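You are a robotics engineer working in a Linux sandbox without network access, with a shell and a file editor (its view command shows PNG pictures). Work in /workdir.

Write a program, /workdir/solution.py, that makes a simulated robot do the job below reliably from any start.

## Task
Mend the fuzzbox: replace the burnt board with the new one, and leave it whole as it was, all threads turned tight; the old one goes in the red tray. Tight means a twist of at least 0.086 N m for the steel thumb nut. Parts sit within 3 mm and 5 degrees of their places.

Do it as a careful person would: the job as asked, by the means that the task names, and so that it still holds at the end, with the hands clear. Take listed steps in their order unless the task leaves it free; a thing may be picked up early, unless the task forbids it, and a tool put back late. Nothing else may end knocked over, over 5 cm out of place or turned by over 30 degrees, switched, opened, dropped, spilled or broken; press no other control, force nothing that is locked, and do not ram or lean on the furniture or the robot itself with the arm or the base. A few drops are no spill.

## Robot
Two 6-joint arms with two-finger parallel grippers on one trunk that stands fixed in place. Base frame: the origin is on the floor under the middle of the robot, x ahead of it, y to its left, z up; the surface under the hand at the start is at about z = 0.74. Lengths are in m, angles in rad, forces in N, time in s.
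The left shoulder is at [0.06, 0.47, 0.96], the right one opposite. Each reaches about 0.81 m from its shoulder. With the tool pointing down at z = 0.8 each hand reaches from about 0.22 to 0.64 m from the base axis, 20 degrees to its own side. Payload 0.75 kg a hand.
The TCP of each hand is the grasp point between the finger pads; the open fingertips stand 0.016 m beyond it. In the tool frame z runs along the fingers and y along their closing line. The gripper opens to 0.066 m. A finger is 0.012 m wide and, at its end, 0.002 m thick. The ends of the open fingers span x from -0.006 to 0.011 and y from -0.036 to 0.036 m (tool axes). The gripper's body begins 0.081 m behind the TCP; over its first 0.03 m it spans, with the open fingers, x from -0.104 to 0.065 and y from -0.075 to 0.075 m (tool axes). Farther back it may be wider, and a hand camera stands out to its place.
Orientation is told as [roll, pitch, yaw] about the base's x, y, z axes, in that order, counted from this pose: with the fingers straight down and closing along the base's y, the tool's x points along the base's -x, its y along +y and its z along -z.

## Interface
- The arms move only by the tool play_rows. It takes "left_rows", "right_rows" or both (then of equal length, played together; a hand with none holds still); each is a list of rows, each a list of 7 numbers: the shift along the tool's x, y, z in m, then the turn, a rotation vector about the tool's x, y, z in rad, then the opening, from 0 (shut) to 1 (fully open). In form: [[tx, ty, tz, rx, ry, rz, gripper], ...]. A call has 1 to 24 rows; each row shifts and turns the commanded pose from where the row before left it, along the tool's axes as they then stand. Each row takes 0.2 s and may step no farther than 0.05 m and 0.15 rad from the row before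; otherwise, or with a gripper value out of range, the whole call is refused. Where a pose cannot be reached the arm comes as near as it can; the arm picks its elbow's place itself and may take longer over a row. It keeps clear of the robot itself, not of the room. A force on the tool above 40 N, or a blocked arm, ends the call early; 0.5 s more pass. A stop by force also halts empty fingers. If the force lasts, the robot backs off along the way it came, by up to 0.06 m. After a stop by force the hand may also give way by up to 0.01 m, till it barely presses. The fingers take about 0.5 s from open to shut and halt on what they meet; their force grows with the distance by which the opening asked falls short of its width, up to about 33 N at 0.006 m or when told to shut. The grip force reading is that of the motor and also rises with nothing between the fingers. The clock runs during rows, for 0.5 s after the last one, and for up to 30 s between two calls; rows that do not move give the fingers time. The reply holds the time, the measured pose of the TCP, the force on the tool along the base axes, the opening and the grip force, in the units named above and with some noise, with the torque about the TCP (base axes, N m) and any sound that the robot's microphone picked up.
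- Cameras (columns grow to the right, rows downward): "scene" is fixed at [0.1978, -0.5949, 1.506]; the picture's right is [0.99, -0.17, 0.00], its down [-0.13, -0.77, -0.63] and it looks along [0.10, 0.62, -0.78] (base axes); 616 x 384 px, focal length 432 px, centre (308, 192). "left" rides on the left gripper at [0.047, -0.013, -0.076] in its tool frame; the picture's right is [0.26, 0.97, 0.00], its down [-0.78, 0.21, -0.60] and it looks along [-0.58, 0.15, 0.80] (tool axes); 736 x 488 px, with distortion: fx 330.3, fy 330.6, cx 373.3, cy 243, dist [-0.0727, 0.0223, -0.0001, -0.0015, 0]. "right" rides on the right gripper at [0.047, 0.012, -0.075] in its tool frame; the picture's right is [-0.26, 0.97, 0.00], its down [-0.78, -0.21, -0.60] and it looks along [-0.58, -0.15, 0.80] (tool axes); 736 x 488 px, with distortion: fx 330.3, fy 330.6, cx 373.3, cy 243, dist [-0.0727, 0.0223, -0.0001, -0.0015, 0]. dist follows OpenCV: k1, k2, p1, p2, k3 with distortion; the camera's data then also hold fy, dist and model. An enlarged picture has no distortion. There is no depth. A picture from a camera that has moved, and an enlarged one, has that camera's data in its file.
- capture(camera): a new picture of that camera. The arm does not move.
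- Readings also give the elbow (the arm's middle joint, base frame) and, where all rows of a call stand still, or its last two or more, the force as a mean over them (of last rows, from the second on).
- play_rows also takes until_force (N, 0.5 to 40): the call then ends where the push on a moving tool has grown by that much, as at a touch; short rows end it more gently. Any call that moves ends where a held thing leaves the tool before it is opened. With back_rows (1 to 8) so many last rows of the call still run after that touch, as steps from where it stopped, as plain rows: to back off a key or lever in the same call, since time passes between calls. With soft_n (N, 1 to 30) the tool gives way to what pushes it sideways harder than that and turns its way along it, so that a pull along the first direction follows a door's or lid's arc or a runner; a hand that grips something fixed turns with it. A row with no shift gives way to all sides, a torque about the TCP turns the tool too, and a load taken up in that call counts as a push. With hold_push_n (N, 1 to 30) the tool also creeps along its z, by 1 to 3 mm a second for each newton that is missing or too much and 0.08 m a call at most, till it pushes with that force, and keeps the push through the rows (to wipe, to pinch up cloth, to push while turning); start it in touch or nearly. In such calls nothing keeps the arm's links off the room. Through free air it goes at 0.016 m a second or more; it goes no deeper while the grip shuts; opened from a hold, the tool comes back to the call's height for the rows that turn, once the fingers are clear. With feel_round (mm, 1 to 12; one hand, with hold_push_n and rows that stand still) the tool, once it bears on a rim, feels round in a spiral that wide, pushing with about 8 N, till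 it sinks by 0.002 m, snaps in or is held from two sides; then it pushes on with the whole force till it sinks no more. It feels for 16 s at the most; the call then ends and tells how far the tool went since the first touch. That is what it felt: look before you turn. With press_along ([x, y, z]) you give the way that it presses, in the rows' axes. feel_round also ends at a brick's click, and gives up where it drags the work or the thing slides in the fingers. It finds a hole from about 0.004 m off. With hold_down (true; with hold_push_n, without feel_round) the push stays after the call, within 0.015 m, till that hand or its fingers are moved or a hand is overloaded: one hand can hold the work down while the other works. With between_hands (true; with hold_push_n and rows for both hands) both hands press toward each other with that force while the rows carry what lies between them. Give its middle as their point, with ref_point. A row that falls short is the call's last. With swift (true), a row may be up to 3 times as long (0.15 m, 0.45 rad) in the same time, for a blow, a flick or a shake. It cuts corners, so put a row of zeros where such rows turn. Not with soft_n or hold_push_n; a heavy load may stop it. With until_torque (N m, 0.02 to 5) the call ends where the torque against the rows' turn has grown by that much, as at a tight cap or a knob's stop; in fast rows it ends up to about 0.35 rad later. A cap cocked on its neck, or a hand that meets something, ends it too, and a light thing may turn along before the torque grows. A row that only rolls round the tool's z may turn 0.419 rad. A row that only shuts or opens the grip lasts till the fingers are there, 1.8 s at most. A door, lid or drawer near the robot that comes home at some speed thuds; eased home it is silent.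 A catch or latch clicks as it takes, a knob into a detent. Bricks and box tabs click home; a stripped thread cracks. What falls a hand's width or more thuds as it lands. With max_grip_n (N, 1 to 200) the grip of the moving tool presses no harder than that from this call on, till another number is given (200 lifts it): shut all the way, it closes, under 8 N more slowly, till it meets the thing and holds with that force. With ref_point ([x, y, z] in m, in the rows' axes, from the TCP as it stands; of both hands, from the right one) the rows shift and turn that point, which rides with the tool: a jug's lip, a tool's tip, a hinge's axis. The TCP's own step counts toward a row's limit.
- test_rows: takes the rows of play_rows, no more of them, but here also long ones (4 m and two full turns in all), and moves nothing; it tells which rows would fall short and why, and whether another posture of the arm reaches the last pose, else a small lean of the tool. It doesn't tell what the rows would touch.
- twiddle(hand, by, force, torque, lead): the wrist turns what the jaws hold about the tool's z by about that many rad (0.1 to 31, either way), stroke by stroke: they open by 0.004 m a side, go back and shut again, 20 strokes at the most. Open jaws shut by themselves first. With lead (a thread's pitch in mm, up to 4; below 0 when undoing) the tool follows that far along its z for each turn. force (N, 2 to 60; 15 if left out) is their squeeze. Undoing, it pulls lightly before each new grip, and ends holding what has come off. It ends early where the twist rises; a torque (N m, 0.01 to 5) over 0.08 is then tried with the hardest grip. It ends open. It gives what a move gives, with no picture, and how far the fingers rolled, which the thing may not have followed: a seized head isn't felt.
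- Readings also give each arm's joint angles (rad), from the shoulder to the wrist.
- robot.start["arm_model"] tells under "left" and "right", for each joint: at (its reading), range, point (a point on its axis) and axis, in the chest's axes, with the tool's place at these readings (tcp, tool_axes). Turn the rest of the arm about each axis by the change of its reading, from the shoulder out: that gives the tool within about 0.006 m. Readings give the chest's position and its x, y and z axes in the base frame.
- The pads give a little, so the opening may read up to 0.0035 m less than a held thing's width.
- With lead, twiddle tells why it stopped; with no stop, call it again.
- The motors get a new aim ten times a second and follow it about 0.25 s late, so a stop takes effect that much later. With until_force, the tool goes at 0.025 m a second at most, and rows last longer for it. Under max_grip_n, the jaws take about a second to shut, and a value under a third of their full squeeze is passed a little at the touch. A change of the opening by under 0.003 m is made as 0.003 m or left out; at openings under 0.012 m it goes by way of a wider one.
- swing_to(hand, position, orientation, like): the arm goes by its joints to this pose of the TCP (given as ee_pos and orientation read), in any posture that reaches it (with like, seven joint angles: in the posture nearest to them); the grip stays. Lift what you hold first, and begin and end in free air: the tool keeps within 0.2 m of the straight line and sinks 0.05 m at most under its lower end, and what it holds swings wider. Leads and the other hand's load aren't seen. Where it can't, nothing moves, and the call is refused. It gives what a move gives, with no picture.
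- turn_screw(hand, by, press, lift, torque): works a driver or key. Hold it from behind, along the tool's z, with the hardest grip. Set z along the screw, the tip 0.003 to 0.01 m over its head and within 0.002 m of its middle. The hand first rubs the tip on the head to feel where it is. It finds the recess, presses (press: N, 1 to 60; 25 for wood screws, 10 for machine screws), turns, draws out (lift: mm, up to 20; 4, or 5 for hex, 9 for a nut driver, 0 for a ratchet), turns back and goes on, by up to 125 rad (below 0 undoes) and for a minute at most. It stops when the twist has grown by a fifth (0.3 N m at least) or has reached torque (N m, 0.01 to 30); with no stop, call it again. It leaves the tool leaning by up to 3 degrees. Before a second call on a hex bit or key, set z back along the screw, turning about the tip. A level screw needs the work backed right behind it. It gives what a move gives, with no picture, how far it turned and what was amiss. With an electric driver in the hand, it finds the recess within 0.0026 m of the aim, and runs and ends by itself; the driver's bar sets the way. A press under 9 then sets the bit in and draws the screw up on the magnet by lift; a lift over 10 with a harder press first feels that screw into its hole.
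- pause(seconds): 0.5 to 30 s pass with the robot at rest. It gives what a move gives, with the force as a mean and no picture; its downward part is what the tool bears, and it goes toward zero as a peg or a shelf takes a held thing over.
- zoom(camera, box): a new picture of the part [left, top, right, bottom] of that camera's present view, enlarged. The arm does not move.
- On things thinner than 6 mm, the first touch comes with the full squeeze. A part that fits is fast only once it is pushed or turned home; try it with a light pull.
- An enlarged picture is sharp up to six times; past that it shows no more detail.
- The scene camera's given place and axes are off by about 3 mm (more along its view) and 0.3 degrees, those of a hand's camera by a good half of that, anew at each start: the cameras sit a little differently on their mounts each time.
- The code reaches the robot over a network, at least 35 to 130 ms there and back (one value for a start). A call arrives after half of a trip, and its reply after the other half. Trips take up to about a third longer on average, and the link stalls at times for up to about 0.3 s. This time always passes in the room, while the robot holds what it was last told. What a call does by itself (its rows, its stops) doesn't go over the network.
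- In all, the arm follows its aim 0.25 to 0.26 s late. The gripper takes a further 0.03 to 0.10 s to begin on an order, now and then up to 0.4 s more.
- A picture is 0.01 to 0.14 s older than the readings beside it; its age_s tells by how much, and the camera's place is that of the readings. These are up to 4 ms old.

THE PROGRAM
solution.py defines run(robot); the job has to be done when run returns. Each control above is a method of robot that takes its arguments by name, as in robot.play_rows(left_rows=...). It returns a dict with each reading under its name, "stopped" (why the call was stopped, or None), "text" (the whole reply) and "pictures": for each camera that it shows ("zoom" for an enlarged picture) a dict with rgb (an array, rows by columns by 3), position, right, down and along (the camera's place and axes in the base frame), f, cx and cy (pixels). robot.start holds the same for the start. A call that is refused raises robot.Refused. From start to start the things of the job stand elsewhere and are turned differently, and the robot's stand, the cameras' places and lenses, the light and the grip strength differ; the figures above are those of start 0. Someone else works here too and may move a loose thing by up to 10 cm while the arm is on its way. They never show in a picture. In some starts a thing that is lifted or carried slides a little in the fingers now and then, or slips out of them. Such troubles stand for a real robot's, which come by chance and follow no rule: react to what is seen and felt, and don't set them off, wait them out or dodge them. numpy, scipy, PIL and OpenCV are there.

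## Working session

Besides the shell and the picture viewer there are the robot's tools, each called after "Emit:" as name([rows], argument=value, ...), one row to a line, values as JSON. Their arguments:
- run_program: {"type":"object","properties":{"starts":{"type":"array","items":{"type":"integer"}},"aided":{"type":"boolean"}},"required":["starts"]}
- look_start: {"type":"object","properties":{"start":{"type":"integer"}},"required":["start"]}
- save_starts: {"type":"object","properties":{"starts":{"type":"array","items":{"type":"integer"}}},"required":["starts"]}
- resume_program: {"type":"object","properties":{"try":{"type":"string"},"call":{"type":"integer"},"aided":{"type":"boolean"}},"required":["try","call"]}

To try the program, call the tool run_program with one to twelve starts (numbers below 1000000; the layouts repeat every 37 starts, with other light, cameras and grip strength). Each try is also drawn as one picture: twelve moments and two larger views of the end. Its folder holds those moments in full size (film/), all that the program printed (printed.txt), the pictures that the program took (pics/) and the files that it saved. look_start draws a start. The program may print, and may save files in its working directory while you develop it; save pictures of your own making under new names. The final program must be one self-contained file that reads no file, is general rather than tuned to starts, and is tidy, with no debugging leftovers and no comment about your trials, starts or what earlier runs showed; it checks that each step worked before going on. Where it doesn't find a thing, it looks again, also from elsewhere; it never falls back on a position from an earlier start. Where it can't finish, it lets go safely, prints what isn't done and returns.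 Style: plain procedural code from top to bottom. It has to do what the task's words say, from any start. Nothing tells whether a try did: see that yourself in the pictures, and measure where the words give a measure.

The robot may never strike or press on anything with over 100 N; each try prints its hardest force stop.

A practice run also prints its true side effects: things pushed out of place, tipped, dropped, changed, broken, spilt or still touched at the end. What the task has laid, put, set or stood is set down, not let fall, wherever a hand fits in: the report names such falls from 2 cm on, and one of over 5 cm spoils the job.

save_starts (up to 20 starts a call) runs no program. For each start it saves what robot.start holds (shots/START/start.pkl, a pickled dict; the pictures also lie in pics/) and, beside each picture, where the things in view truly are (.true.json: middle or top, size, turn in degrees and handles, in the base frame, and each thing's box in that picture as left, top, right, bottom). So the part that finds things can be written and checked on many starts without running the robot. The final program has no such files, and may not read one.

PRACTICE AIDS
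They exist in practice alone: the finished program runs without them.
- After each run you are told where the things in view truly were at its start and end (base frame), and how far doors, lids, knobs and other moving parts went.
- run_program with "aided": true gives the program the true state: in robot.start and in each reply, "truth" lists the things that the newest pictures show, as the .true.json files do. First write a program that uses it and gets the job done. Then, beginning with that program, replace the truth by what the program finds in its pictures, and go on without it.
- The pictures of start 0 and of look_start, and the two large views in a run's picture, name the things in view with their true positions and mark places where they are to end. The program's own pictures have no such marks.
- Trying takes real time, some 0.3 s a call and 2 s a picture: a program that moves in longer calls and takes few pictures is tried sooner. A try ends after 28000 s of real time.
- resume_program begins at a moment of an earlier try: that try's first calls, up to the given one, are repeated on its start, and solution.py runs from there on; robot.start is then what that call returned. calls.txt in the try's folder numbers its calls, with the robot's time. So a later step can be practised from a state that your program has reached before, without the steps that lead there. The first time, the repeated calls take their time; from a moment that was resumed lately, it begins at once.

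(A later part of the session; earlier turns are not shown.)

```bash
cd /workdir; cat dev/parts/40_vis.py dev/parts/50_find.py
```

```text
# ---------------------------------------------------------------- pictures

def make_view(picture, pose):
    lens = np.array([[picture["f"], 0, picture["cx"]], [0, picture.get("fy", picture["f"]), picture["cy"]], [0, 0, 1]])
    rgb = np.asarray(picture["rgb"], np.float32)
    if "dist" in picture:
        rgb = cv2.undistort(rgb, lens, np.asarray(picture["dist"], float))
    return {"rgb": cv2.GaussianBlur(rgb, (0, 0), 0.8), "lens": lens, "pose": pose,
            "free": np.ones(rgb.shape[:2], np.uint8)}


def blank_out(view, points):
    ring = cv2.convexHull(np.clip(project(view, points), -3e4, 3e4).round().astype(np.int32))
    cv2.fillConvexPoly(view["free"], ring, 0)


def look(arm):
    """A picture from the hand's camera once the arm has settled, with the fingers marked as in the way."""
    take_readings(arm, arm.robot.pause(seconds=0.5))
    picture = arm.robot.capture(camera=arm.name)["pictures"][arm.name]
    arm.angles = angles_at(arm, camera_pose(picture) @ inv(arm.mount), arm.angles)
    arm.pose = true_pose(arm, arm.angles, arm.fix)
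    view = make_view(picture, true_camera(arm, arm.angles, arm.fix))
    for solid in FINGER:
        for side in (1, -1):
            blank_out(view, carry(arm.pose, (solid + arm.width / 2 * Y) * [1, side, 1]))
    return view


def project(view, points):
    rays = carry(inv(view["pose"]), points) @ view["lens"].T
    return rays[..., :2] / np.maximum(rays[..., 2:], 0.005)


def sample(image, pixels):
    grid = np.clip(pixels, -9, 9999).astype(np.float32).reshape(len(pixels), -1, 2)
    return cv2.remap(image, grid, None, cv2.INTER_LINEAR).reshape(pixels.shape[:-1] + image.shape[2:])


def contrast(inner, outer, cues):
    step = np.log((inner + 12) / (outer + 12))
    plain = 2 * np.abs(step.mean(-1)) + 3 * norm(step - step.mean(-1, keepdims=True), axis=-1)
    return np.where(cues.any(-1), (step * cues).sum(-1), plain)


def outline(view, shape, pose):
    """Points of the shape that lie on its visible outlines, with outward normals in the picture and cues."""
    free, found = view["free"].copy(), []
    for solid, cue, *traits in shape:
        pixels = project(view, carry(pose, solid))
        ring = cv2.convexHull(pixels.astype(np.float32), returnPoints=False)[:, 0]
        if cue:
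            after = np.roll(ring, -1)
            sides = pixels[after] - pixels[ring]
            lengths = norm(sides, axis=1) + 1e-9
            spans = np.minimum(lengths, 500)
            ends = np.cumsum(spans)
            count = max(12, int(ends[-1] / 5), min(32, int(ends[-1] / 3)))
            marks = (np.arange(count) + 0.5) * ends[-1] / count
            side = np.searchsorted(ends, marks)
            share = ((ends[side] - marks) / spans[side])[:, None]
            spots = solid[ring[side]] * share + solid[after[side]] * (1 - share)
            outward = sides[side, ::-1] * [1, -1] / lengths[side, None]
            near = project(view, carry(pose, spots))[:, None] + outward[:, None] * [[-3], [0], [3]]
            seen = sample(free, near).all(1)
            if "top" in traits:
                seen &= spots[:, 2] > solid[:, 2].max() - 0.002
            found.append((spots[seen], outward[seen], np.tile(CUES[cue], (seen.sum(), 1))))
        corners = np.clip(pixels[ring], -3e4, 3e4).round().astype(np.int32)
        if "hollow" in traits:
            free &= cv2.polylines(cv2.fillConvexPoly(np.zeros_like(free), corners, 1), [corners], True, 1, 9)
        else:
            cv2.fillConvexPoly(free, corners, 0)
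    return [np.vstack(column) for column in zip(*found)]


def find_edges(view, pixels, normals, cues, reach):
    """How far along each normal the likeliest edge lies, and how much to trust it."""
    steps = np.arange(-reach - 2, reach + 2.1, 0.5)
    spots = pixels[:, None] + normals[:, None] * steps[:, None]
    along = normals[:, None, ::-1] * [1.5, -1.5]
    colours = sum(sample(view["rgb"], spots + k * along) for k in (-1, 0, 1)) / 3
    free = sample(view["free"], spots + along * 2) & sample(view["free"], spots - along * 2)
    strength = contrast(colours[:, :-8], colours[:, 8:], cues[:, None]) * free[:, :-8] * free[:, 8:]
    slope = norm(colours[:, 6:-2] - colours[:, 2:-6], axis=-1)
    peak = (slope[:, 1:-1] >= slope[:, :-2]) & (slope[:, 1:-1] > slope[:, 2:])
    offsets = steps[5:-5]
    merit = peak * np.tanh(strength[:, 1:-1] / 0.6) * np.exp(-0.7 * (offsets / reach) ** 2)
    best, rows = merit.argmax(1), np.arange(len(pixels))
    before, at, after = (slope[rows, best + k] for k in range(3))
    shift = offsets[best] + np.clip(0.25 * (after - before) / np.maximum(2 * at - before - after, 1e-6), -0.25, 0.25)
    return shift, np.clip((merit[rows, best] - 0.12) / 0.3, 0, 1)


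def fit(view, shape, guess, slack, reaches=(12, 8, 5, 3, 3)):
    """Move the shape onto the picture's edges, held near the guess by slack (its likely
    error in shift and turn). Gives the pose and the share of the outline that lies on edges."""
    pose, stiffness = guess, np.diag(1 / np.square(slack))
    for reach in reaches:
        points, normals, cues = outline(view, shape, pose)
        if len(points) < 10:
            return pose, 0.0
        pixels = project(view, carry(pose, points))
        shift, trust = find_edges(view, pixels, normals, cues, reach)
        edges = pixels + normals * shift[:, None]
        for scale in (0.5, 0.3, 0.2):
            placed = carry(pose, points)
            pixels = project(view, placed)
            miss = ((edges - pixels) * normals).sum(1)
            pull = np.stack([((project(view, placed + 1e-5 * axis) - pixels) * normals).sum(1) / 1e-5
                             for axis in (X, Y, Z)], 1)
            rates = np.hstack([pull, np.cross(placed - pose[:3, 3], pull)])
            weight = trust / (1 + (miss / (reach * scale)) ** 2) ** 2 / (reach / 3) ** 2
            pose = nudge(pose, np.linalg.solve(rates.T @ (rates * weight[:, None]) + stiffness,
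                                               rates.T @ (weight * miss) - stiffness @ difference(pose, guess)))
    return pose, np.sum(trust * (np.abs(miss) < 1.2)) / (len(miss) + 5)


def sweep(view, shape, guess, span, step, yaws, count):
    """The level shifts and turns of the guess whose outlines show the most contrast."""
    ticks = np.arange(-span, span + step / 2, step)
    shifts = np.stack(np.meshgrid(ticks, ticks, [0.0], indexing="ij"), -1).reshape(-1, 3)
    margin = max(2.0, 0.8 * step * view["lens"][0, 0] / norm(guess[:3, 3] - view["pose"][:3, 3]))
    whole = dict(view, free=np.ones((1500, 1500), np.uint8), lens=view["lens"].copy())
    whole["lens"][:2, 2] += 750 - project(view, guess[:3, 3])
    hits = []
    for yaw in yaws:
        pose = nudge(guess, np.r_[0, 0, 0, yaw * Z])
        points, normals, cues = outline(whole, shape, pose)
        keep = slice(None, None, 1 + len(points) // 100)
        pixels = project(view, carry(pose, points[keep])[:, None] + shifts)
        inner, outer = pixels - margin * normals[keep, None], pixels + margin * normals[keep, None]
        free = sample(view["free"], inner) & sample(view["free"], outer)
        gain = np.tanh(contrast(sample(view["rgb"], inner), sample(view["rgb"], outer), cues[keep, None]) / 0.5)
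        score = ((gain * free).sum(0) / (0.7 * free.sum(0) + 0.3 * len(free))).astype(np.float32)
        tops = np.flatnonzero(score == cv2.dilate(score.reshape(len(ticks), -1), np.ones((5, 5))).ravel())
        hits += [(score[k], frame(shifts[k]) @ pose) for k in tops[np.argsort(-score[tops])[:count]]]
    return [pose for _, pose in sorted(hits, key=lambda hit: -hit[0])[:count]]


# ---------------------------------------------------------------- finding things

def viewpoint(arm, place, distance, yaw, lean=0.0):
    """A pose that shows the place just beyond the fingertips, swung round it into reach."""
    pose = hand_pose(place, yaw, lean)
    sight = (TIP - 0.004) * Z - arm.mount[:3, 3]
    pose[:3, 3] -= pose[:3, :3] @ sight / norm(sight) * distance
    while stretch(arm, pose) > REACH + 0.015:
        axes = turn(heading(arm, pose[:3, 3]) * Z)
        pose = nudge(pose, np.r_[axes @ X * -0.002, axes @ Y * -0.02])
    return pose


def locate(view, shape, guesses, slack):
    return max((fit(view, shape, guess, slack) for guess in guesses), key=lambda found: found[1], default=(None, 0.0))


def glimpse(view, thing):
    """Whether the picture shows the thing about where it was; if so, its pose is renewed."""
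    slack = [0.003, 0.003, 0.0007, 0.004, 0.004, 0.001] if thing.round else [0.003, 0.003, 0.002, 0.004, 0.004, 0.05]
    pose, support = locate(view, thing.shape, [thing.pose], slack)
    if support < 0.75:
        yaws = [0.0] if thing.round else [-0.14, -0.07, 0, 0.07, 0.14]
        farther = locate(view, thing.shape, sweep(view, thing.shape, thing.pose, 0.018, 0.002, yaws, 3), slack)
        if farther[1] > support + 0.08:
            pose, support = farther
    if support > 0.5:
        thing.pose = level(pose[:3, 3], yaw_of(pose))
    return support > 0.5


def scan(job, view, thing, span):
    """Whether the picture shows the thing anywhere within span of where it was; if so, its pose is renewed."""
    yaws = [0.0] if thing.round else np.arange(36) * np.pi / 18
    step = np.clip(thing.size[0] / 18, 0.0025, 0.006)
    others = [pose_of(job, other) for other in job.things if other is not thing and not (thing is job.box and other.fitted)]
    guesses = [guess for guess in sweep(view, thing.shape, thing.pose, span, step, yaws, 14)
               if all(other is None or norm((guess - other)[:2, 3]) > 0.01 + thing.size[1] / 4 for other in others)]
    slack = [0.01, 0.01, 0.002, 0.01, 0.01, 0.001] if thing.round else [0.015] * 3 + [0.08] * 3
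    pose, support = locate(view, thing.shape, guesses, slack)
    if support > 0.5:
        thing.pose = level([*pose[:2, 3], thing.pose[2, 3]], yaw_of(pose))
    return support > 0.5


def search(job, arm, thing, span=0.15):
    """Look for the thing from high up and from several sides; gives True each time that it seems to show."""
    place = thing.pose[:3, 3].copy()
    for swing, lean, shift in [(0, -0.3, (0, 0)), (0.9, -0.1, (0, 0)), (-0.7, -0.3, (0, 0)), (0.5, -0.3, (-0.08, -0.08)),
                               (0.5, -0.3, (-0.08, 0.08)), (0, 0, (0.05, 0))]:
        arm.opening = SPAN
        travel(arm, viewpoint(arm, place + [*shift, 0], 0.22, heading(arm, place) + swing * arm.side, lean))
        thing.pose = level(place + [*shift, 0], yaw_of(thing.pose))
        if scan(job, look(arm), thing, span):
            yield True
    thing.pose[:3, 3] = place


def inspect(arm, thing):
    """Whether a close look, from one side or another, shows the thing where it was."""
    for swing, lean in [(0, -0.25), (0.9, 0.05)]:
        place = thing.pose[:3, 3]
        arm.opening = SPAN
        distance = max(0.075, DECK + 0.055 - place[2])
        travel(arm, viewpoint(arm, place, distance, heading(arm, place) + swing * arm.side, lean))
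        if glimpse(look(arm), thing):
            return True
    return False


def find(job, arm, thing):
    rest(arm.other)
    require(inspect(arm, thing) or any(inspect(arm, thing) for _ in search(job, arm, thing)),
            thing.name + " was not found")


def bare_table(arm, cells):
    """Which cells of the table on the arm's side show plain wood."""
    bare = np.zeros(cells.shape[:2], np.uint8)
    for place, yaw in [((0.34, 0.44), 0.1), ((0.3, 0.12), -0.2), ((0.4, 0.3), -1.4)]:
        arm.opening = SPAN
        travel(arm, hand_pose([place[0], place[1] * arm.side, 1.0], yaw * arm.side, -0.35))
        view = look(arm)
        shades = np.log(cv2.GaussianBlur(view["rgb"], (0, 0), 1.5) + 12)
        smooth = cv2.morphologyEx(shades, cv2.MORPH_GRADIENT, np.ones((7, 7))).max(-1) < 0.16
        hues = -np.diff(shades, axis=-1)
        seen = sample(view["free"], project(view, cells))
        seen_hues = sample(hues, project(view, cells))[seen > 0]
        wood = np.median(seen_hues[seen_hues[:, 1] >= np.median(seen_hues[:, 1])], axis=0)
        wooden = (np.abs(hues - wood) < [0.2, 0.6 * wood[1]]).all(-1) | (view["rgb"].min(-1) > 205)
        bare |= seen & sample((smooth & wooden).astype(np.uint8), project(view, cells))
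    return bare


def choose_spot(job, arms, part):
    """Pick a free place on the table for the part, which the given arms all reach."""
    rest(arms[0].other)
    cells = np.stack(np.meshgrid(np.arange(0.1, 0.7, 0.004), np.arange(-0.72, 0.72, 0.004), TABLE, indexing="ij"), -1)
    cells = cells[:, :, 0]
    bare = bare_table(arms[0], cells)
    for other in job.things:
        for pose in (None if other.fitted else other.pose, other.spot):
            if other is not part and pose is not None:
                bare[(np.abs(carry(inv(pose), cells)[..., :2]) < np.array(other.size) / 2 + 0.006).all(-1)] = 0
    room = cv2.distanceTransform(np.pad(bare, 1), cv2.DIST_L2, 5)[1:-1, 1:-1] * 0.004

    # Wood counts as table if it is near the things that stand there and no edge lies between.
    box = job.box.pose[:3, 3]
    standing = np.array([thing.pose[:2, 3] for thing in (job.box, job.tray, job.spare)])
    beyond = np.maximum(standing.min(0) - cells[..., :2], cells[..., :2] - standing.max(0)).max(-1)
    patches = cv2.connectedComponents((room > 0.009).astype(np.uint8))[1]
    allowed = (beyond < 0.17) & np.isin(patches, patches[beyond < 0.05])
    shared = len(arms) > 1
    for arm in arms:
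        away = norm(cells[..., :2] - arm.points[1][:2], axis=-1)
        allowed &= (away > 0.24) & (away < REACH + (0.06 if shared else -0.04))
    if not shared:
        allowed &= norm(cells - box, axis=-1) > 0.15 + part.size[1] / 2
    wish = [box[0] - 0.08, 0 if shared else box[1] + 0.2 * arms[0].side, TABLE]

    best = -np.inf
    plan = np.stack(np.meshgrid(*[np.linspace(-0.5, 0.5, 11) * max(side, 0.04) for side in part.size], 0), -1)
    for yaw in [-np.pi / 2] if shared or part.round else -np.pi / 2 + arms[0].side * np.array([0, 0.5, 1, 1.57, -0.5]):
        offsets = np.unique((carry(level(0 * Z, yaw), plan.reshape(-1, 3))[:, :2] / 0.004).round().astype(int), axis=0)
        margin = np.min([np.roll(room, -offset, (0, 1)) for offset in offsets], axis=0)
        merit = np.where(allowed & (margin > 0.009), np.minimum(margin, 0.035) - 0.08 * norm(cells - wish, axis=-1), -np.inf)
        if merit.max() > best + 0.001:
            best, part.spot = merit.max(), level([*cells.reshape(-1, 3)[merit.argmax(), :2], part.level_z], yaw)
    note('spot', part.name, best, None if part.spot is None else part.spot[:3, 3], picture=(bare, allowed, part))
    return best > -np.inf


# ---------------------------------------------------------------- calibration

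def solve_fix(arm, sightings, box, box_slack):
    """The arm's errors, and the box's place, that best explain how its camera saw the box."""
    spread = np.r_[0.012, 0.008, 0.008, 0.06, 0.06, 0.1, 0.008, 0.004, 0.003, [0.0013] * 3, [0.002] * 3,
                   box_slack * np.array([1, 1, 5])]

    def placed(values):
        return level(box[:3, 3] + [*values[15:17], 0], yaw_of(box) + values[17])

    def misses(scaled):
        values = scaled * spread
        rows = [difference(true_camera(arm, angles, values[:15]) @ seen, placed(values)) for angles, seen in sightings]
        rows = (np.array(rows) / [4e-4, 4e-4, 5e-4, 3e-3, 3e-3, 2e-3]).ravel()
        return np.r_[rows / (1 + (rows / 4) ** 2) ** 0.25, scaled]

    result = least_squares(misses, np.r_[arm.fix, 0, 0, 0] / spread, max_nfev=20)
    arm.fix = (result.x * spread)[:15]
    arm.pose = true_pose(arm, arm.angles, arm.fix)
    return placed(result.x * spread), np.abs(result.fun[:-len(spread)]).max()


def calibrate(arm, box, box_slack):
    """Look at the box from several sides to learn where the hand truly is. Tells whether the looks agree."""
    sightings, miss = [], np.inf
    rest(arm.other)
    for swing, lean, distance in [(0, -0.2, 0.14), (-1.3, 0, 0.1), (-0.5, 0.35, 0.12), (0.1, -0.3, 0.08),
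                                  (1.9, -0.2, 0.085), (1.0, 0, 0.08), (0, 0, 0.075)]:
        place = box.pose[:3, 3]
        move(arm, viewpoint(arm, place, distance, heading(arm, place) + swing * arm.side, lean))
        view = look(arm)
        guesses = sweep(view, box.shape, box.pose, 0.036 if len(sightings) < 2 else 0.012, 0.003, (-0.1, 0, 0.1), 2)
        pose, support = locate(view, box.shape, guesses, [0.015] * 3 + [0.08] * 3)
        if support > 0.55:
            sightings.append((arm.angles, inv(view["pose"]) @ pose))
            box.pose, miss = solve_fix(arm, sightings, box.pose, box_slack)
    note('calib', arm.name, len(sightings), round(miss, 2), (arm.fix * 1e3).round(1), box.pose[:3, 3].round(4))
    return len(sightings) >= 6 and support > 0.55 and miss < 6


def get_bearings(job):
    """Find the box and calibrate both arms on it: the second arm on the place that the first one found."""
    job.box.pose = level([0.39, 0.03, DECK])
    for arm in job.arms * 2:
        rest(arm.other)
        if any(search(job, arm, job.box, 0.2)):
            first = min(job.arms, key=lambda either: stretch(either, job.box.pose))
            if calibrate(first, job.box, 0.03) and calibrate(first.other, job.box, 0.0003):
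                return
    raise RuntimeError("the fuzzbox was not seen clearly")
```

```bash
cd /workdir; cat dev/parts/60_hand.py dev/parts/70_job.py
```

```text
# ---------------------------------------------------------------- handling

def pinch_pose(arm, place, yaw):
    """The pose whose pads pinch the place, leant no more than the reach needs, and that lean."""
    for lean in np.arange(0, 1.2, 0.02):
        pose = hand_pose(place, yaw, lean) @ frame(-PINCH)
        if stretch(arm, pose) < REACH:
            break
    return pose, lean


def grip_pose(arm, part, pose):
    """How the arm grips the part at this pose: a round one from anywhere, the others across their width."""
    place = carry(pose, part.pinch)
    yaw = heading(arm, place)
    if not part.round:
        yaw = yaw_of(pose) + (0 if arm.side > 0 else np.pi)
    return pinch_pose(arm, place, yaw)


def nearer_arm(job, part, pose):
    return min(job.arms, key=lambda arm: grip_pose(arm, part, pose)[1] + 3 * stretch(arm, pose))


def pressing_pose(arm, box, part):
    """How the arm's shut fingers, lying low, bear on the box while the other hand works on the part."""
    across, along, height = part.seat[:3, 3]
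    if height < 0:
        tip, way = (0.033, -0.052, -0.005), (-0.56, 0.83)  # on the front rim of the open case
    elif along > 0 and across * arm.side > 0:
        tip, way = (0.005, 0.008, 0), (-0.56, 0.83)  # in the middle, for the far knob
    else:
        tip, way = (0.056, 0.017, 0), (-0.87, 0.5)  # at its own end of the cover
    yaw = yaw_of(box) + np.arctan2(way[1], -arm.side * way[0])
    return hand_pose(carry(box, np.multiply(tip, [-arm.side, 1, 1])), yaw, 1.1) @ frame([-0.008, 0, -TIP])


def hold_box(job, arm, part):
    """Press the box down on the table until the arm is sent to rest."""
    goal = pressing_pose(arm, job.box.pose, part)
    rest(arm.other)
    arm.opening, arm.pressing = 0.0, True
    glide(arm, raised(goal, 0.08))
    for height in (0.035, 0.014, 0.005):
        move(arm, raised(goal, height), stride=0.008)
    move(arm, raised(goal, -0.003), stride=0.002, free=False)
    require(abs(arm.pose[2, 3] - goal[2, 3]) < 0.005, "the holding hand met something on its way down")
    bear(arm, arm.angles, -30 * Z)
    require(abs(arm.pose[2, 3] - goal[2, 3]) < 0.007, "the holding hand slid off the box")


def reach_for(job, arm, part, hand):
    """Bring the open fingers round the part, after a last look from just above it."""
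    arm.opening = SPAN
    travel(arm, raised(hand, 0.04))
    before = pose_of(job, part)
    require(glimpse(look(arm), job.box if part.fitted else part), part.name + " is no longer where it was")
    arm.opening = part.width + 0.015
    descend(arm, pose_of(job, part) @ inv(before) @ hand)


def grasp(job, arm, part, hand):
    reach_for(job, arm, part, hand)
    take_hold(job, arm, part)


def take_hold(job, arm, part):
    grip(arm, 0)
    require(abs(arm.width - part.width) < 0.003, "the fingers missed " + part.name)
    part.in_hand = inv(arm.pose) @ pose_of(job, part)
    part.in_hand[1, 3] -= carry(part.in_hand, part.pinch)[1]
    arm.held = part


def check_hold(arm):
    """See how the held part lies in the fingers now. Gives the picture, with the part marked as in the way."""
    part, view = arm.held, look(arm)
    require(arm.width > 0.004, part.name + " slipped out of the fingers")
    from_hand = dict(view, pose=inv(arm.pose) @ view["pose"])
    slack = [0.002, 0.0005, 0.001, 0.005, 0.02, 0.001 if part.round else 0.03]
    pose, support = fit(from_hand, part.shape, part.in_hand, slack)
    if support > 0.4:
        part.in_hand = pose
    for solid, *_ in part.shape:
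        blank_out(view, carry(arm.pose @ part.in_hand, solid * [1.1, 1.1, 1]))
    return view


def hand_for(arm, pose):
    """The hand's pose that brings the held part to this pose; a round part may end turned about its axis."""
    hand = pose @ inv(arm.held.in_hand)
    if arm.held.round:
        hand = level(pose[:3, 3], heading(arm, pose[:3, 3]) - facing(arm, hand)) @ frame(-pose[:3, 3]) @ hand
    return hand


def let_go(arm):
    bear(arm, arm.angles, 0 * Z)
    grip(arm, arm.width + 0.014)
    arm.held = None


def withdraw(arm):
    let_go(arm)
    move(arm, raised(arm.pose, 0.035), stride=0.007, free=False)


def set_down(arm, pose):
    part = arm.held
    travel(arm, raised(hand_for(arm, pose), 0.035))
    check_hold(arm)
    hand = hand_for(arm, pose)
    for height in (0.018, 0.005):
        move(arm, raised(hand, height), stride=0.005)
    move(arm, raised(hand, -0.005), stride=0.002, free=False)
    reached = arm.pose @ part.in_hand
    note('down', part.name, (difference(reached, pose) * 1e3).round(1))
    part.pose, part.spot = level([*reached[:2, 3], pose[2, 3]], yaw_of(reached)), None
    withdraw(arm)


def pick_up(job, arm, part):
    find(job, arm, part)
    grasp(job, arm, part, grip_pose(arm, part, part.pose)[0])
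    move(arm, raised(arm.pose, 0.02), stride=0.005, free=False)


def height_over_seat(job, arm):
    return (arm.pose @ arm.held.in_hand)[2, 3] - (job.box.pose @ arm.held.seat)[2, 3]


def lift_off(job, arm, start):
    """Draw the held part straight up until it is clear of its pins."""
    part = arm.held
    move(arm, raised(start, part.depth + 0.012), stride=0.002, free=False)
    require(arm.pose[2, 3] > start[2, 3] + part.depth + 0.002, part.name + " does not come off")
    part.pose = pose_of(job, part)
    set_fitted(job, part, False)


def sight_seat(job, arm):
    """Carry the held part over the box and see where exactly its seat is."""
    part = arm.held
    hand = raised(hand_for(arm, job.box.pose @ part.seat), 0.05 - part.seat[2, 3])
    travel(arm, hand @ frame(-0.022 * X) if part.pin else hand)
    view = check_hold(arm)
    if part is job.cover or not glimpse(view, job.box):
        watch_box(job, arm)
    if not part.pin:
        return job.box.pose @ part.seat
    pose, support = fit(view, part.pin, job.box.pose, [0.0015, 0.0015, 1e-4, 1e-4, 1e-4, 1e-4], (6, 4, 3, 3))
    require(support > 0.25, "the pin for " + part.name + " is not where it was")
    return pose @ part.seat


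def lower_in(job, arm, sunk):
    """Lower the held part over its seat until it is no more than sunk above it, trying round about."""
    part, arm.snapped = arm.held, False
    for attempt in range(9):
        offset = 0.0006 * np.sqrt(attempt) * turn(2.4 * attempt * Z) @ X
        hand = hand_for(arm, frame(offset) @ sight_seat(job, arm))
        travel(arm, raised(hand, part.depth + 0.02))
        for height in (0.011, 0.006, 0.003):
            move(arm, raised(hand, part.depth + height), stride=0.002)
        note('aim', part.name, (difference(arm.pose, hand) * 1e3).round(1))
        for height in (part.depth - 0.004, sunk - 0.007):
            move(arm, raised(hand, height), stride=0.0012, free=False)
            note('   over seat', round(height_over_seat(job, arm) * 1e3, 1), (difference(arm.pose, hand) * 1e3).round(1), (offset * 1e3).round(1))
        if arm.width > 0.004 and height_over_seat(job, arm) < sunk:
            return
        move(arm, raised(arm.pose, 0.015), stride=0.003, free=False)
    raise RuntimeError(part.name + " does not go onto its seat")


def watch_box(job, arm):
    """Have the other hand look at the box while this one's load hides it."""
    before, place, other = job.box.pose, job.box.pose[:3, 3], arm.other
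    require(not other.pressing, "the fuzzbox is no longer where it was")
    other.opening = SPAN
    travel(other, viewpoint(other, place, 0.22, heading(other, place), 0.45))
    view = look(other)
    blank_out(view, carry(arm.pose @ arm.held.in_hand, arm.held.shape[-1][0] * [1.05, 1.05, 1]))
    require(glimpse(view, job.box), "the fuzzbox is no longer where it was")
    if norm((job.box.pose - before)[:2, 3]) < 0.003:
        job.box.pose = before


# ---------------------------------------------------------------- steps

def prepare(job):
    get_bearings(job)
    for arm, thing, height in zip(job.arms, (job.spare, job.tray), (TABLE + 0.004, TABLE)):
        thing.pose = level([job.box.pose[0, 3], job.box.pose[1, 3] + 0.28 * arm.side, height])
        rest(arm.other)
        require(any(search(job, arm, thing, 0.18)), thing.name + " was not found")
    choose_spot(job, [nearer_arm(job, job.cover, job.box.pose)], job.cover)


def begin_removal(job, part, arms):
    require(choose_spot(job, arms, part), "there is no room on the table for " + part.name)
    find(job, arms[0], job.box)


def unplug(job, arm, part, hand):
    """Pull a push-fit part off, harder and harder, while the other hand holds the box down."""
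    hold_box(job, arm.other, part)
    grasp(job, arm, part, hand)
    start, angles = arm.pose, arm.angles
    for force in range(6, 36, 2):
        reply = bear(arm, angles, force * Z)
        if "pop" in reply["text"] or arm.pose[2, 3] > start[2, 3] + 0.004:
            break
    note('pulled', part.name, force)
    lift_off(job, arm, start)


def push_home(job, arm):
    """Push the held part down, harder and harder, until it snaps in."""
    angles = arm.angles
    for force in range(10, 41, 3):
        if arm.snapped or bear(arm, angles, -force * Z)["stopped"]:
            break
        note('   push', force, round(height_over_seat(job, arm) * 1e3, 1))
    require(arm.snapped, arm.held.name + " does not snap in")


def take_off_knob(job, knob):
    arm = nearer_arm(job, knob, pose_of(job, knob))
    begin_removal(job, knob, [arm])
    place = carry(pose_of(job, knob), knob.pinch)
    held_from = facing(arm.other, pressing_pose(arm.other, job.box.pose, knob))
    apart = np.clip(wrap(held_from - heading(arm, place)) * arm.side, 1.3, 2.1)
    unplug(job, arm, knob, pinch_pose(arm, place, held_from - apart * arm.side)[0])
    set_down(arm, knob.spot)


def nut_pose(arm, place, height):
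    return hand_pose([*place[:2], DECK + height + 0.0035 + TIP], heading(arm, place))


def wind_back(arm, place, height, angle):
    """Open, turn the wrist to this angle from its middle and take the nut again."""
    grip(arm, 0.03)
    roll(arm, arm.side * arm.angles[5] + angle)
    move(arm, hand_pose(nut_pose(arm, place, height)[:3, 3], facing(arm, arm.pose)), stride=0.002)
    grip(arm, 0)
    require(abs(arm.width - 0.02) < 0.003, "the fingers missed the nut")


def take_off_nut(job, nut):
    arm = nearer_arm(job, nut, pose_of(job, nut))
    begin_removal(job, nut, [arm])
    hold_box(job, arm.other, nut)
    reach_for(job, arm, nut, nut_pose(arm, pose_of(job, nut)[:3, 3], 0))
    place = pose_of(job, nut)[:3, 3]
    for stroke in range(14):
        wind_back(arm, place, min(THREAD, stroke * 0.0007), STROKE / 2)
        roll(arm, -STROKE)
        if stroke >= 6:
            wind_back(arm, place, THREAD, 0.3)
            roll(arm, -0.3)
            start = arm.pose
            move(arm, raised(start, 0.01), stride=0.002, free=False)
            note('free?', stroke, (arm.pose[2, 3] - start[2, 3]) * 1e3)
            if arm.pose[2, 3] > start[2, 3] + 0.004:
                break
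            bear(arm, arm.angles, 0 * Z)
    nut.in_hand, arm.held = inv(start) @ level([*start[:2, 3], DECK + THREAD]), nut
    lift_off(job, arm, start)
    set_down(arm, nut.spot)


def take_off_cover(job, cover):
    arm = nearer_arm(job, cover, pose_of(job, cover))
    begin_removal(job, cover, [arm])
    grasp(job, arm, cover, grip_pose(arm, cover, pose_of(job, cover))[0])
    lift_off(job, arm, arm.pose)
    set_down(arm, cover.spot)


def tray_place(job, arm, board):
    """Where the board goes in the red tray: along it or across, as suits the arm."""
    places = [raised(job.tray.pose @ frame(axes=turn(k * np.pi / 4 * Z)), 0.004) for k in range(8)]
    return min(places, key=lambda place: abs(wrap(facing(arm, grip_pose(arm, board, place)[0]) - heading(arm, place[:3, 3]))))


def reaches(arm, part, pose):
    return grip_pose(arm, part, pose)[1] < MAX_LEAN


def put_in_tray(job, arm):
    board = arm.held
    for _ in range(4):
        place = job.tray.pose[:3, 3]
        travel(arm, raised(hand_for(arm, tray_place(job, arm, board)), 0.1))
        view = check_hold(arm)
        if glimpse(view, job.tray):
            return set_down(arm, tray_place(job, arm, board))
        travel(arm, raised(arm.pose, 0.15))
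        scan(job, check_hold(arm), job.tray, 0.13)
    raise RuntimeError("the red tray is no longer where it was")


def take_out_board(job, board):
    able = [arm for arm in job.arms if reaches(arm, board, pose_of(job, board)) and reaches(arm, board, tray_place(job, arm, board))]
    arm = able[0] if able else nearer_arm(job, board, pose_of(job, board))
    if able:
        find(job, arm, job.box)
    else:
        begin_removal(job, board, [arm, arm.other])
    unplug(job, arm, board, grip_pose(arm, board, pose_of(job, board))[0])
    rest(arm.other)
    move(arm, raised(arm.pose, 0.045), stride=0.007)
    if not able:
        set_down(arm, board.spot)
        arm = arm.other
        pick_up(job, arm, board)
    put_in_tray(job, arm)


def fetch(job, part):
    """Pick the part up with an arm that can fit it, by way of the other arm if need be."""
    seat = job.box.pose @ part.seat
    arm = nearer_arm(job, part, part.pose)
    if not reaches(arm, part, seat):
        require(choose_spot(job, [arm, arm.other], part), "there is no room to pass on " + part.name)
        pick_up(job, arm, part)
        set_down(arm, part.spot)
        arm = arm.other
    find(job, arm, job.box)
    pick_up(job, arm, part)
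    return arm


def plug_in(job, part):
    arm = fetch(job, part)
    lower_in(job, arm, part.depth - 0.003)
    push_home(job, arm)
    withdraw(arm)
    set_fitted(job, part, True)


def put_on_cover(job, cover):
    arm = fetch(job, cover)
    lower_in(job, arm, 0.003)
    withdraw(arm)
    set_fitted(job, cover, True)


def put_on_nut(job, nut):
    arm = fetch(job, nut)
    hold_box(job, arm.other, nut)
    lower_in(job, arm, 0.008)
    place = (arm.pose @ nut.in_hand)[:3, 3]
    let_go(arm)
    set_fitted(job, nut, True)
    turned = 0.0
    for stroke in range(14):
        wind_back(arm, place, max(0.0, THREAD - turned * LEAD), STROKE / -2)
        bear(arm, arm.angles, -6 * Z)
        before = arm.angles[5]
        stopped = roll(arm, STROKE, 0.4 if turned < 20 else 0.08, until_torque=0.08)["stopped"]
        turned += abs(arm.angles[5] - before)
        if stopped:
            note('stop', stroke, turned)
            wind_back(arm, place, max(0.0, THREAD - turned * LEAD), 0)
            before = arm.angles[5]
            if roll(arm, 0.7, 0.03, until_torque=0.17)["stopped"]:
                note('tight', arm.angles[5] - before)
                break
    withdraw(arm)


def steps_of(job):
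    return ([(take_off_knob, knob) for knob in job.knobs] + [(take_off_nut, nut) for nut in job.nuts]
            + [(take_off_cover, job.cover), (take_out_board, job.burnt), (plug_in, job.spare), (put_on_cover, job.cover)]
            + [(put_on_nut, nut) for nut in job.nuts] + [(plug_in, knob) for knob in job.knobs])
```

```bash
cd /workdir; cat dev/go.sh dev/hdr.py dev/main.py dev/ed.py dev/lg.sh dev/show.py dev/harness.py dev/tru.py; ls runs | tail -30
```

```text
#!/bin/bash
# go.sh [checkpoint] [end]
cd /workdir; cat dev/hdr.py > solution.py; echo "CK=${1:+'$1'}${1:-None}" | sed "s/'\(.*\)'.*/'\1'/" >> solution.py; echo "END=${2:-99}" >> solution.py; cat dev/main.py >> solution.py
import sys; sys.path.insert(0,'/workdir/dev')
import harness,pickle,numpy as np
M=harness.load()
def begin(robot,ck=None):
    n,state=pickle.load(open('/workdir/runs/'+ck,'rb')) if ck else (0,None)
    robot=harness.Proxy(robot,M,n);globals().update({k:v for k,v in M.__dict__.items() if k!='run' and k[:2]!='__'})
    if ck:
        for a in state[0] if isinstance(state,tuple) else state.arms: a.robot=robot
    return robot,state
def run(robot):
    import traceback
    robot,job=begin(robot,CK)
    try:
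        if not CK:
            job=new_job(robot);prepare(job);job.k=0;robot.save('00',job)
        for k,(f,p) in enumerate(steps_of(job)):
            if k<job.k or k>=END: continue
            stand_back(job);note('=====',k,f.__name__,p.name);f(job,p);job.k=k+1;robot.save('%02d'%job.k,job)
        if END>11:
            find(job,job.arms[0],job.box)
            for a in job.arms: rest(a)
    except Exception: note(traceback.format_exc())
import re
def sub(p,*pairs):
    p='/workdir/dev/parts/'+p+'.py';s=open(p).read()
    for a,b in zip(pairs[::2],pairs[1::2]):
        assert a in s,(p,a);s=s.replace(a,b)
    open(p,'w').write(s)
def fn(name,new):
    import glob
    for p in glob.glob('/workdir/dev/parts/*.py'):
        s=open(p).read();a=s.find('\ndef %s('%name)+1
        if a:
            m=re.search(r'\n\n\n|\Z',s[a:]);open(p,'w').write(s[:a]+new.strip()+s[a+m.start():] if new.strip() else s[:a]+s[a+m.end():]);return
    raise KeyError(name)
#!/bin/bash
# lg.sh run [all]
cd /workdir/runs; d=$(ls -d ${1}* | tail -1)
if [ -n "$2" ]; then cut -c1-${3:-190} $d/log.txt; else grep -v '^[0-9]' $d/log.txt | cut -c1-200; fi
"""show.py run cols scale n..."""
import sys;sys.path.insert(0,'/workdir/dev')
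from harness import *;from dbg import draw;from mont import mont
M=load();ims=[]
run=os.path.basename(sorted(glob.glob('/workdir/runs/'+sys.argv[1]+'*'))[-1])
for a in sys.argv[4:]:
    if ':' in a: r,a=a.split(':');run=os.path.basename(sorted(glob.glob('/workdir/runs/'+r+'*'))[0])
    F=getfits(run);n=int(a);v=getview(M,run,n);im=np.clip(v['rgb'][:,:,::-1]+(1-v['free'][...,None])*np.array([25,0,0]),0,255).astype(np.uint8)
    for m,who,name,shape,g,p,s in F:
        if m!=n: continue
        if who=='check_hold': p=v['tool']@p
        for u in M.project(v,M.carry(p,M.outline(v,shape,p)[0])): cv2.circle(im,tuple(np.round(u*16).astype(int)),12,(0,255,0) if who!='check_hold' else (255,255,0),-1,cv2.LINE_AA,4)
        cv2.putText(im,'%s %d %s %.2f'%(run,n,name,s),(5,20 if who=='check_hold' else 40),0,.55,(0,255,255),2)
    ims.append(im)
mont(ims,int(sys.argv[2]),float(sys.argv[3]))
"""dev harness: builds the program from parts, logs calls and fits, checkpoints stages"""
import glob,pickle,types,os,sys,time,re,numpy as np,cv2
np.set_printoptions(suppress=True,linewidth=250,precision=4)
def load():
    M=types.ModuleType('M')
    M.note=lambda *a,**k:None
    for f in sorted(glob.glob('/workdir/dev/parts/*.py')): exec(compile(open(f).read(),f,'exec'),M.__dict__)
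    return M
STD=re.compile(r'^(clock|chest|stops so far|(left|right)(_ee_pos|_mean|_orientation|_contact_force|_wrist_torque|_gripper_|_joint|_elbow| joints allow))')
class Proxy:
    def __init__(s,robot,M,n=0):
        s.r=robot;s.start=robot.start;s.Refused=robot.Refused;s.n=n;s.f=open('log.txt','w');s.M=M;s.truth=robot.start.get('truth');s.t0=time.time()
        M.note=s.note;os.makedirs('views',exist_ok=True);s.fits=[]
        look=M.look
        def look2(arm,*a,**k):
            v=look(arm,*a,**k);v['n']=s.n
            d={k:x for k,x in v.items() if k not in('rgb','free')};d.update(img=cv2.imencode('.png',s.rgb)[1],free=cv2.imencode('.png',v['free'])[1],tool=arm.pose,width=arm.width,hand=arm.name,pic=s.pic,who=[sys._getframe(i).f_code.co_name for i in(1,2,3)])
            pickle.dump(d,open('views/%03d.pkl'%s.n,'wb'));return v
        M.look=look2;fit=M.fit
        def fit2(view,shape,guess,*a,**k):
            o=fit(view,shape,guess,*a,**k);who=sys._getframe(1).f_code.co_name
            if who not in('locate','<genexpr>'): pickle.dump((view.get('n'),who,getattr(sys._getframe(1).f_locals.get('part'),'name',''),shape,guess,o[0],o[1]),open('locs.pkl','ab'))
            if who not in('locate','<genexpr>'): s.note('  fit',view.get('n'),who,'sup %.2f'%o[1],'d',(M.difference(o[0],guess)*[1e3,1e3,1e3,57.3,57.3,57.3]).round(1))
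            return o
        M.fit=fit2;loc=M.locate
        def loc2(view,shape,gs,*a,**k):
            o=loc(view,shape,gs,*a,**k);fr=sys._getframe(1);t=fr.f_locals.get('thing') or fr.f_locals.get('box') or fr.f_locals.get('part')
            if o[0] is None: s.note('  locate none');return o
            pickle.dump((view.get('n'),fr.f_code.co_name,t.name,shape,t.pose,o[0],o[1]),open('locs.pkl','ab'))
            s.note('  see',view.get('n'),fr.f_code.co_name,t.name[4:],'sup %.2f'%o[1],'at',(o[0][:3,3]*1e3).round(1),'d',(M.difference(o[0],t.pose)*[1e3,1e3,1e3,57.3,57.3,57.3]).round(1));return o
        M.locate=loc2
    def note(s,*a,picture=None):
        print(*a,file=s.f,flush=True)
        if picture:
            b,al,p=picture;im=np.dstack([b*160,b*160,b*160+al*80]).astype(np.uint8).copy()
            if p.spot is not None:
                P=s.M.carry(p.spot,s.M.prism(s.M.oblong(*p.size),0));cv2.polylines(im,[cv2.convexHull(np.c_[(P[:,1]+.72)/.004,(P[:,0]-.1)/.004].astype(np.int32))],True,(0,255,0),1)
            cv2.imwrite('map_%03d.png'%s.n,im[::-1,::-1])
    def __reduce__(s): return (int,())
    def __getattr__(s,name):
        def call(**k):
            try: r=getattr(s.r,name)(**k)
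            except s.Refused as e: s.n+=1;s.note(s.n,name,'REFUSED',e);raise
            s.n+=1
            if r.get('truth'): s.truth=r['truth']
            if r.get('pictures'): s.pic=dict(list(r['pictures'].values())[0]);s.rgb=np.asarray(s.pic.pop('rgb'),np.uint8)
            h=getattr(sys._getframe(1).f_locals.get('arm'),'name','left')
            if 'clock' in r:
                fr=sys._getframe(1)
                while fr.f_code.co_name in('play','move','travel','descend','bear','grip','roll'): fr=fr.f_back
                s.note(s.n,'%.0fs'%r['clock'],fr.f_code.co_name,h[0],*([name] if name!='play_rows' else []),*['%s=%s'%(a,b) for a,b in k.items() if 'rows' not in a and a!='hand'],(np.array(r[h+'_ee_pos'])*1e3).round(1),'F',np.round(r[h+'_contact_force']).astype(int),'Tz',r[h+'_wrist_torque'][2],'w %.1f/%.0f'%(r[h+'_gripper_width']*1e3,r[h+'_gripper_force']),*[l for l in r['text'].split('\n') if not STD.match(l)],*(['STOP'] if r['stopped'] else []))
            elif name=='test_rows': s.note(s.n,name,r['text'])
            return r
        return call
    def save(s,tag,state): pickle.dump((s.n,state),open('ck_%s.pkl'%tag,'wb'));s.note('CHECKPOINT',tag,s.n)
    def tell(s,*keys):
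        for t in s.truth or []:
            if any(k in t['name'] for k in keys) and 'centre' in t: s.note('   truth',t['name'],t['centre'],t.get('size'),t.get('yaw'),t.get('tilt'))
def getview(M,run,n):
    d=pickle.load(open(f'/workdir/runs/{run}/views/{n:03d}.pkl','rb'))
    v=M.make_view(dict(d['pic'],rgb=cv2.imdecode(d['img'],1)),d['pose']);v.update(d);v['free']=cv2.imdecode(d['free'],0);return v
def getfits(run):
    f=open('/workdir/runs/'+run+'/locs.pkl','rb');L=[]
    while True:
        try:L.append(pickle.load(f))
        except EOFError:return L
import pickle,json
def truth(i):
    T={}
    for c in ['scene','left','right']:
        for t in json.load(open(f'/workdir/shots/{i}/pics/000_{c}.true.json'))['things']:
            if 'centre' in t: T[(t['name'],tuple(t['centre']))]=t
    return list(T.values())
def start(i): return pickle.load(open(f'/workdir/shots/{i}/start.pkl','rb'))
011_start8
012_start8
013_start8
014_start8
015_start8
016_start8
017_start8
018_start8
019_start8
020_start8
021_start8
022_start8
023_start8
024_start8
025_start8
026_start8
027_start8
028_start8
029_start0
029_start26
029_start7
029_start8
030_start0
030_start12
030_start19
030_start26
030_start7
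030_start8
031_start8
032_start8
```

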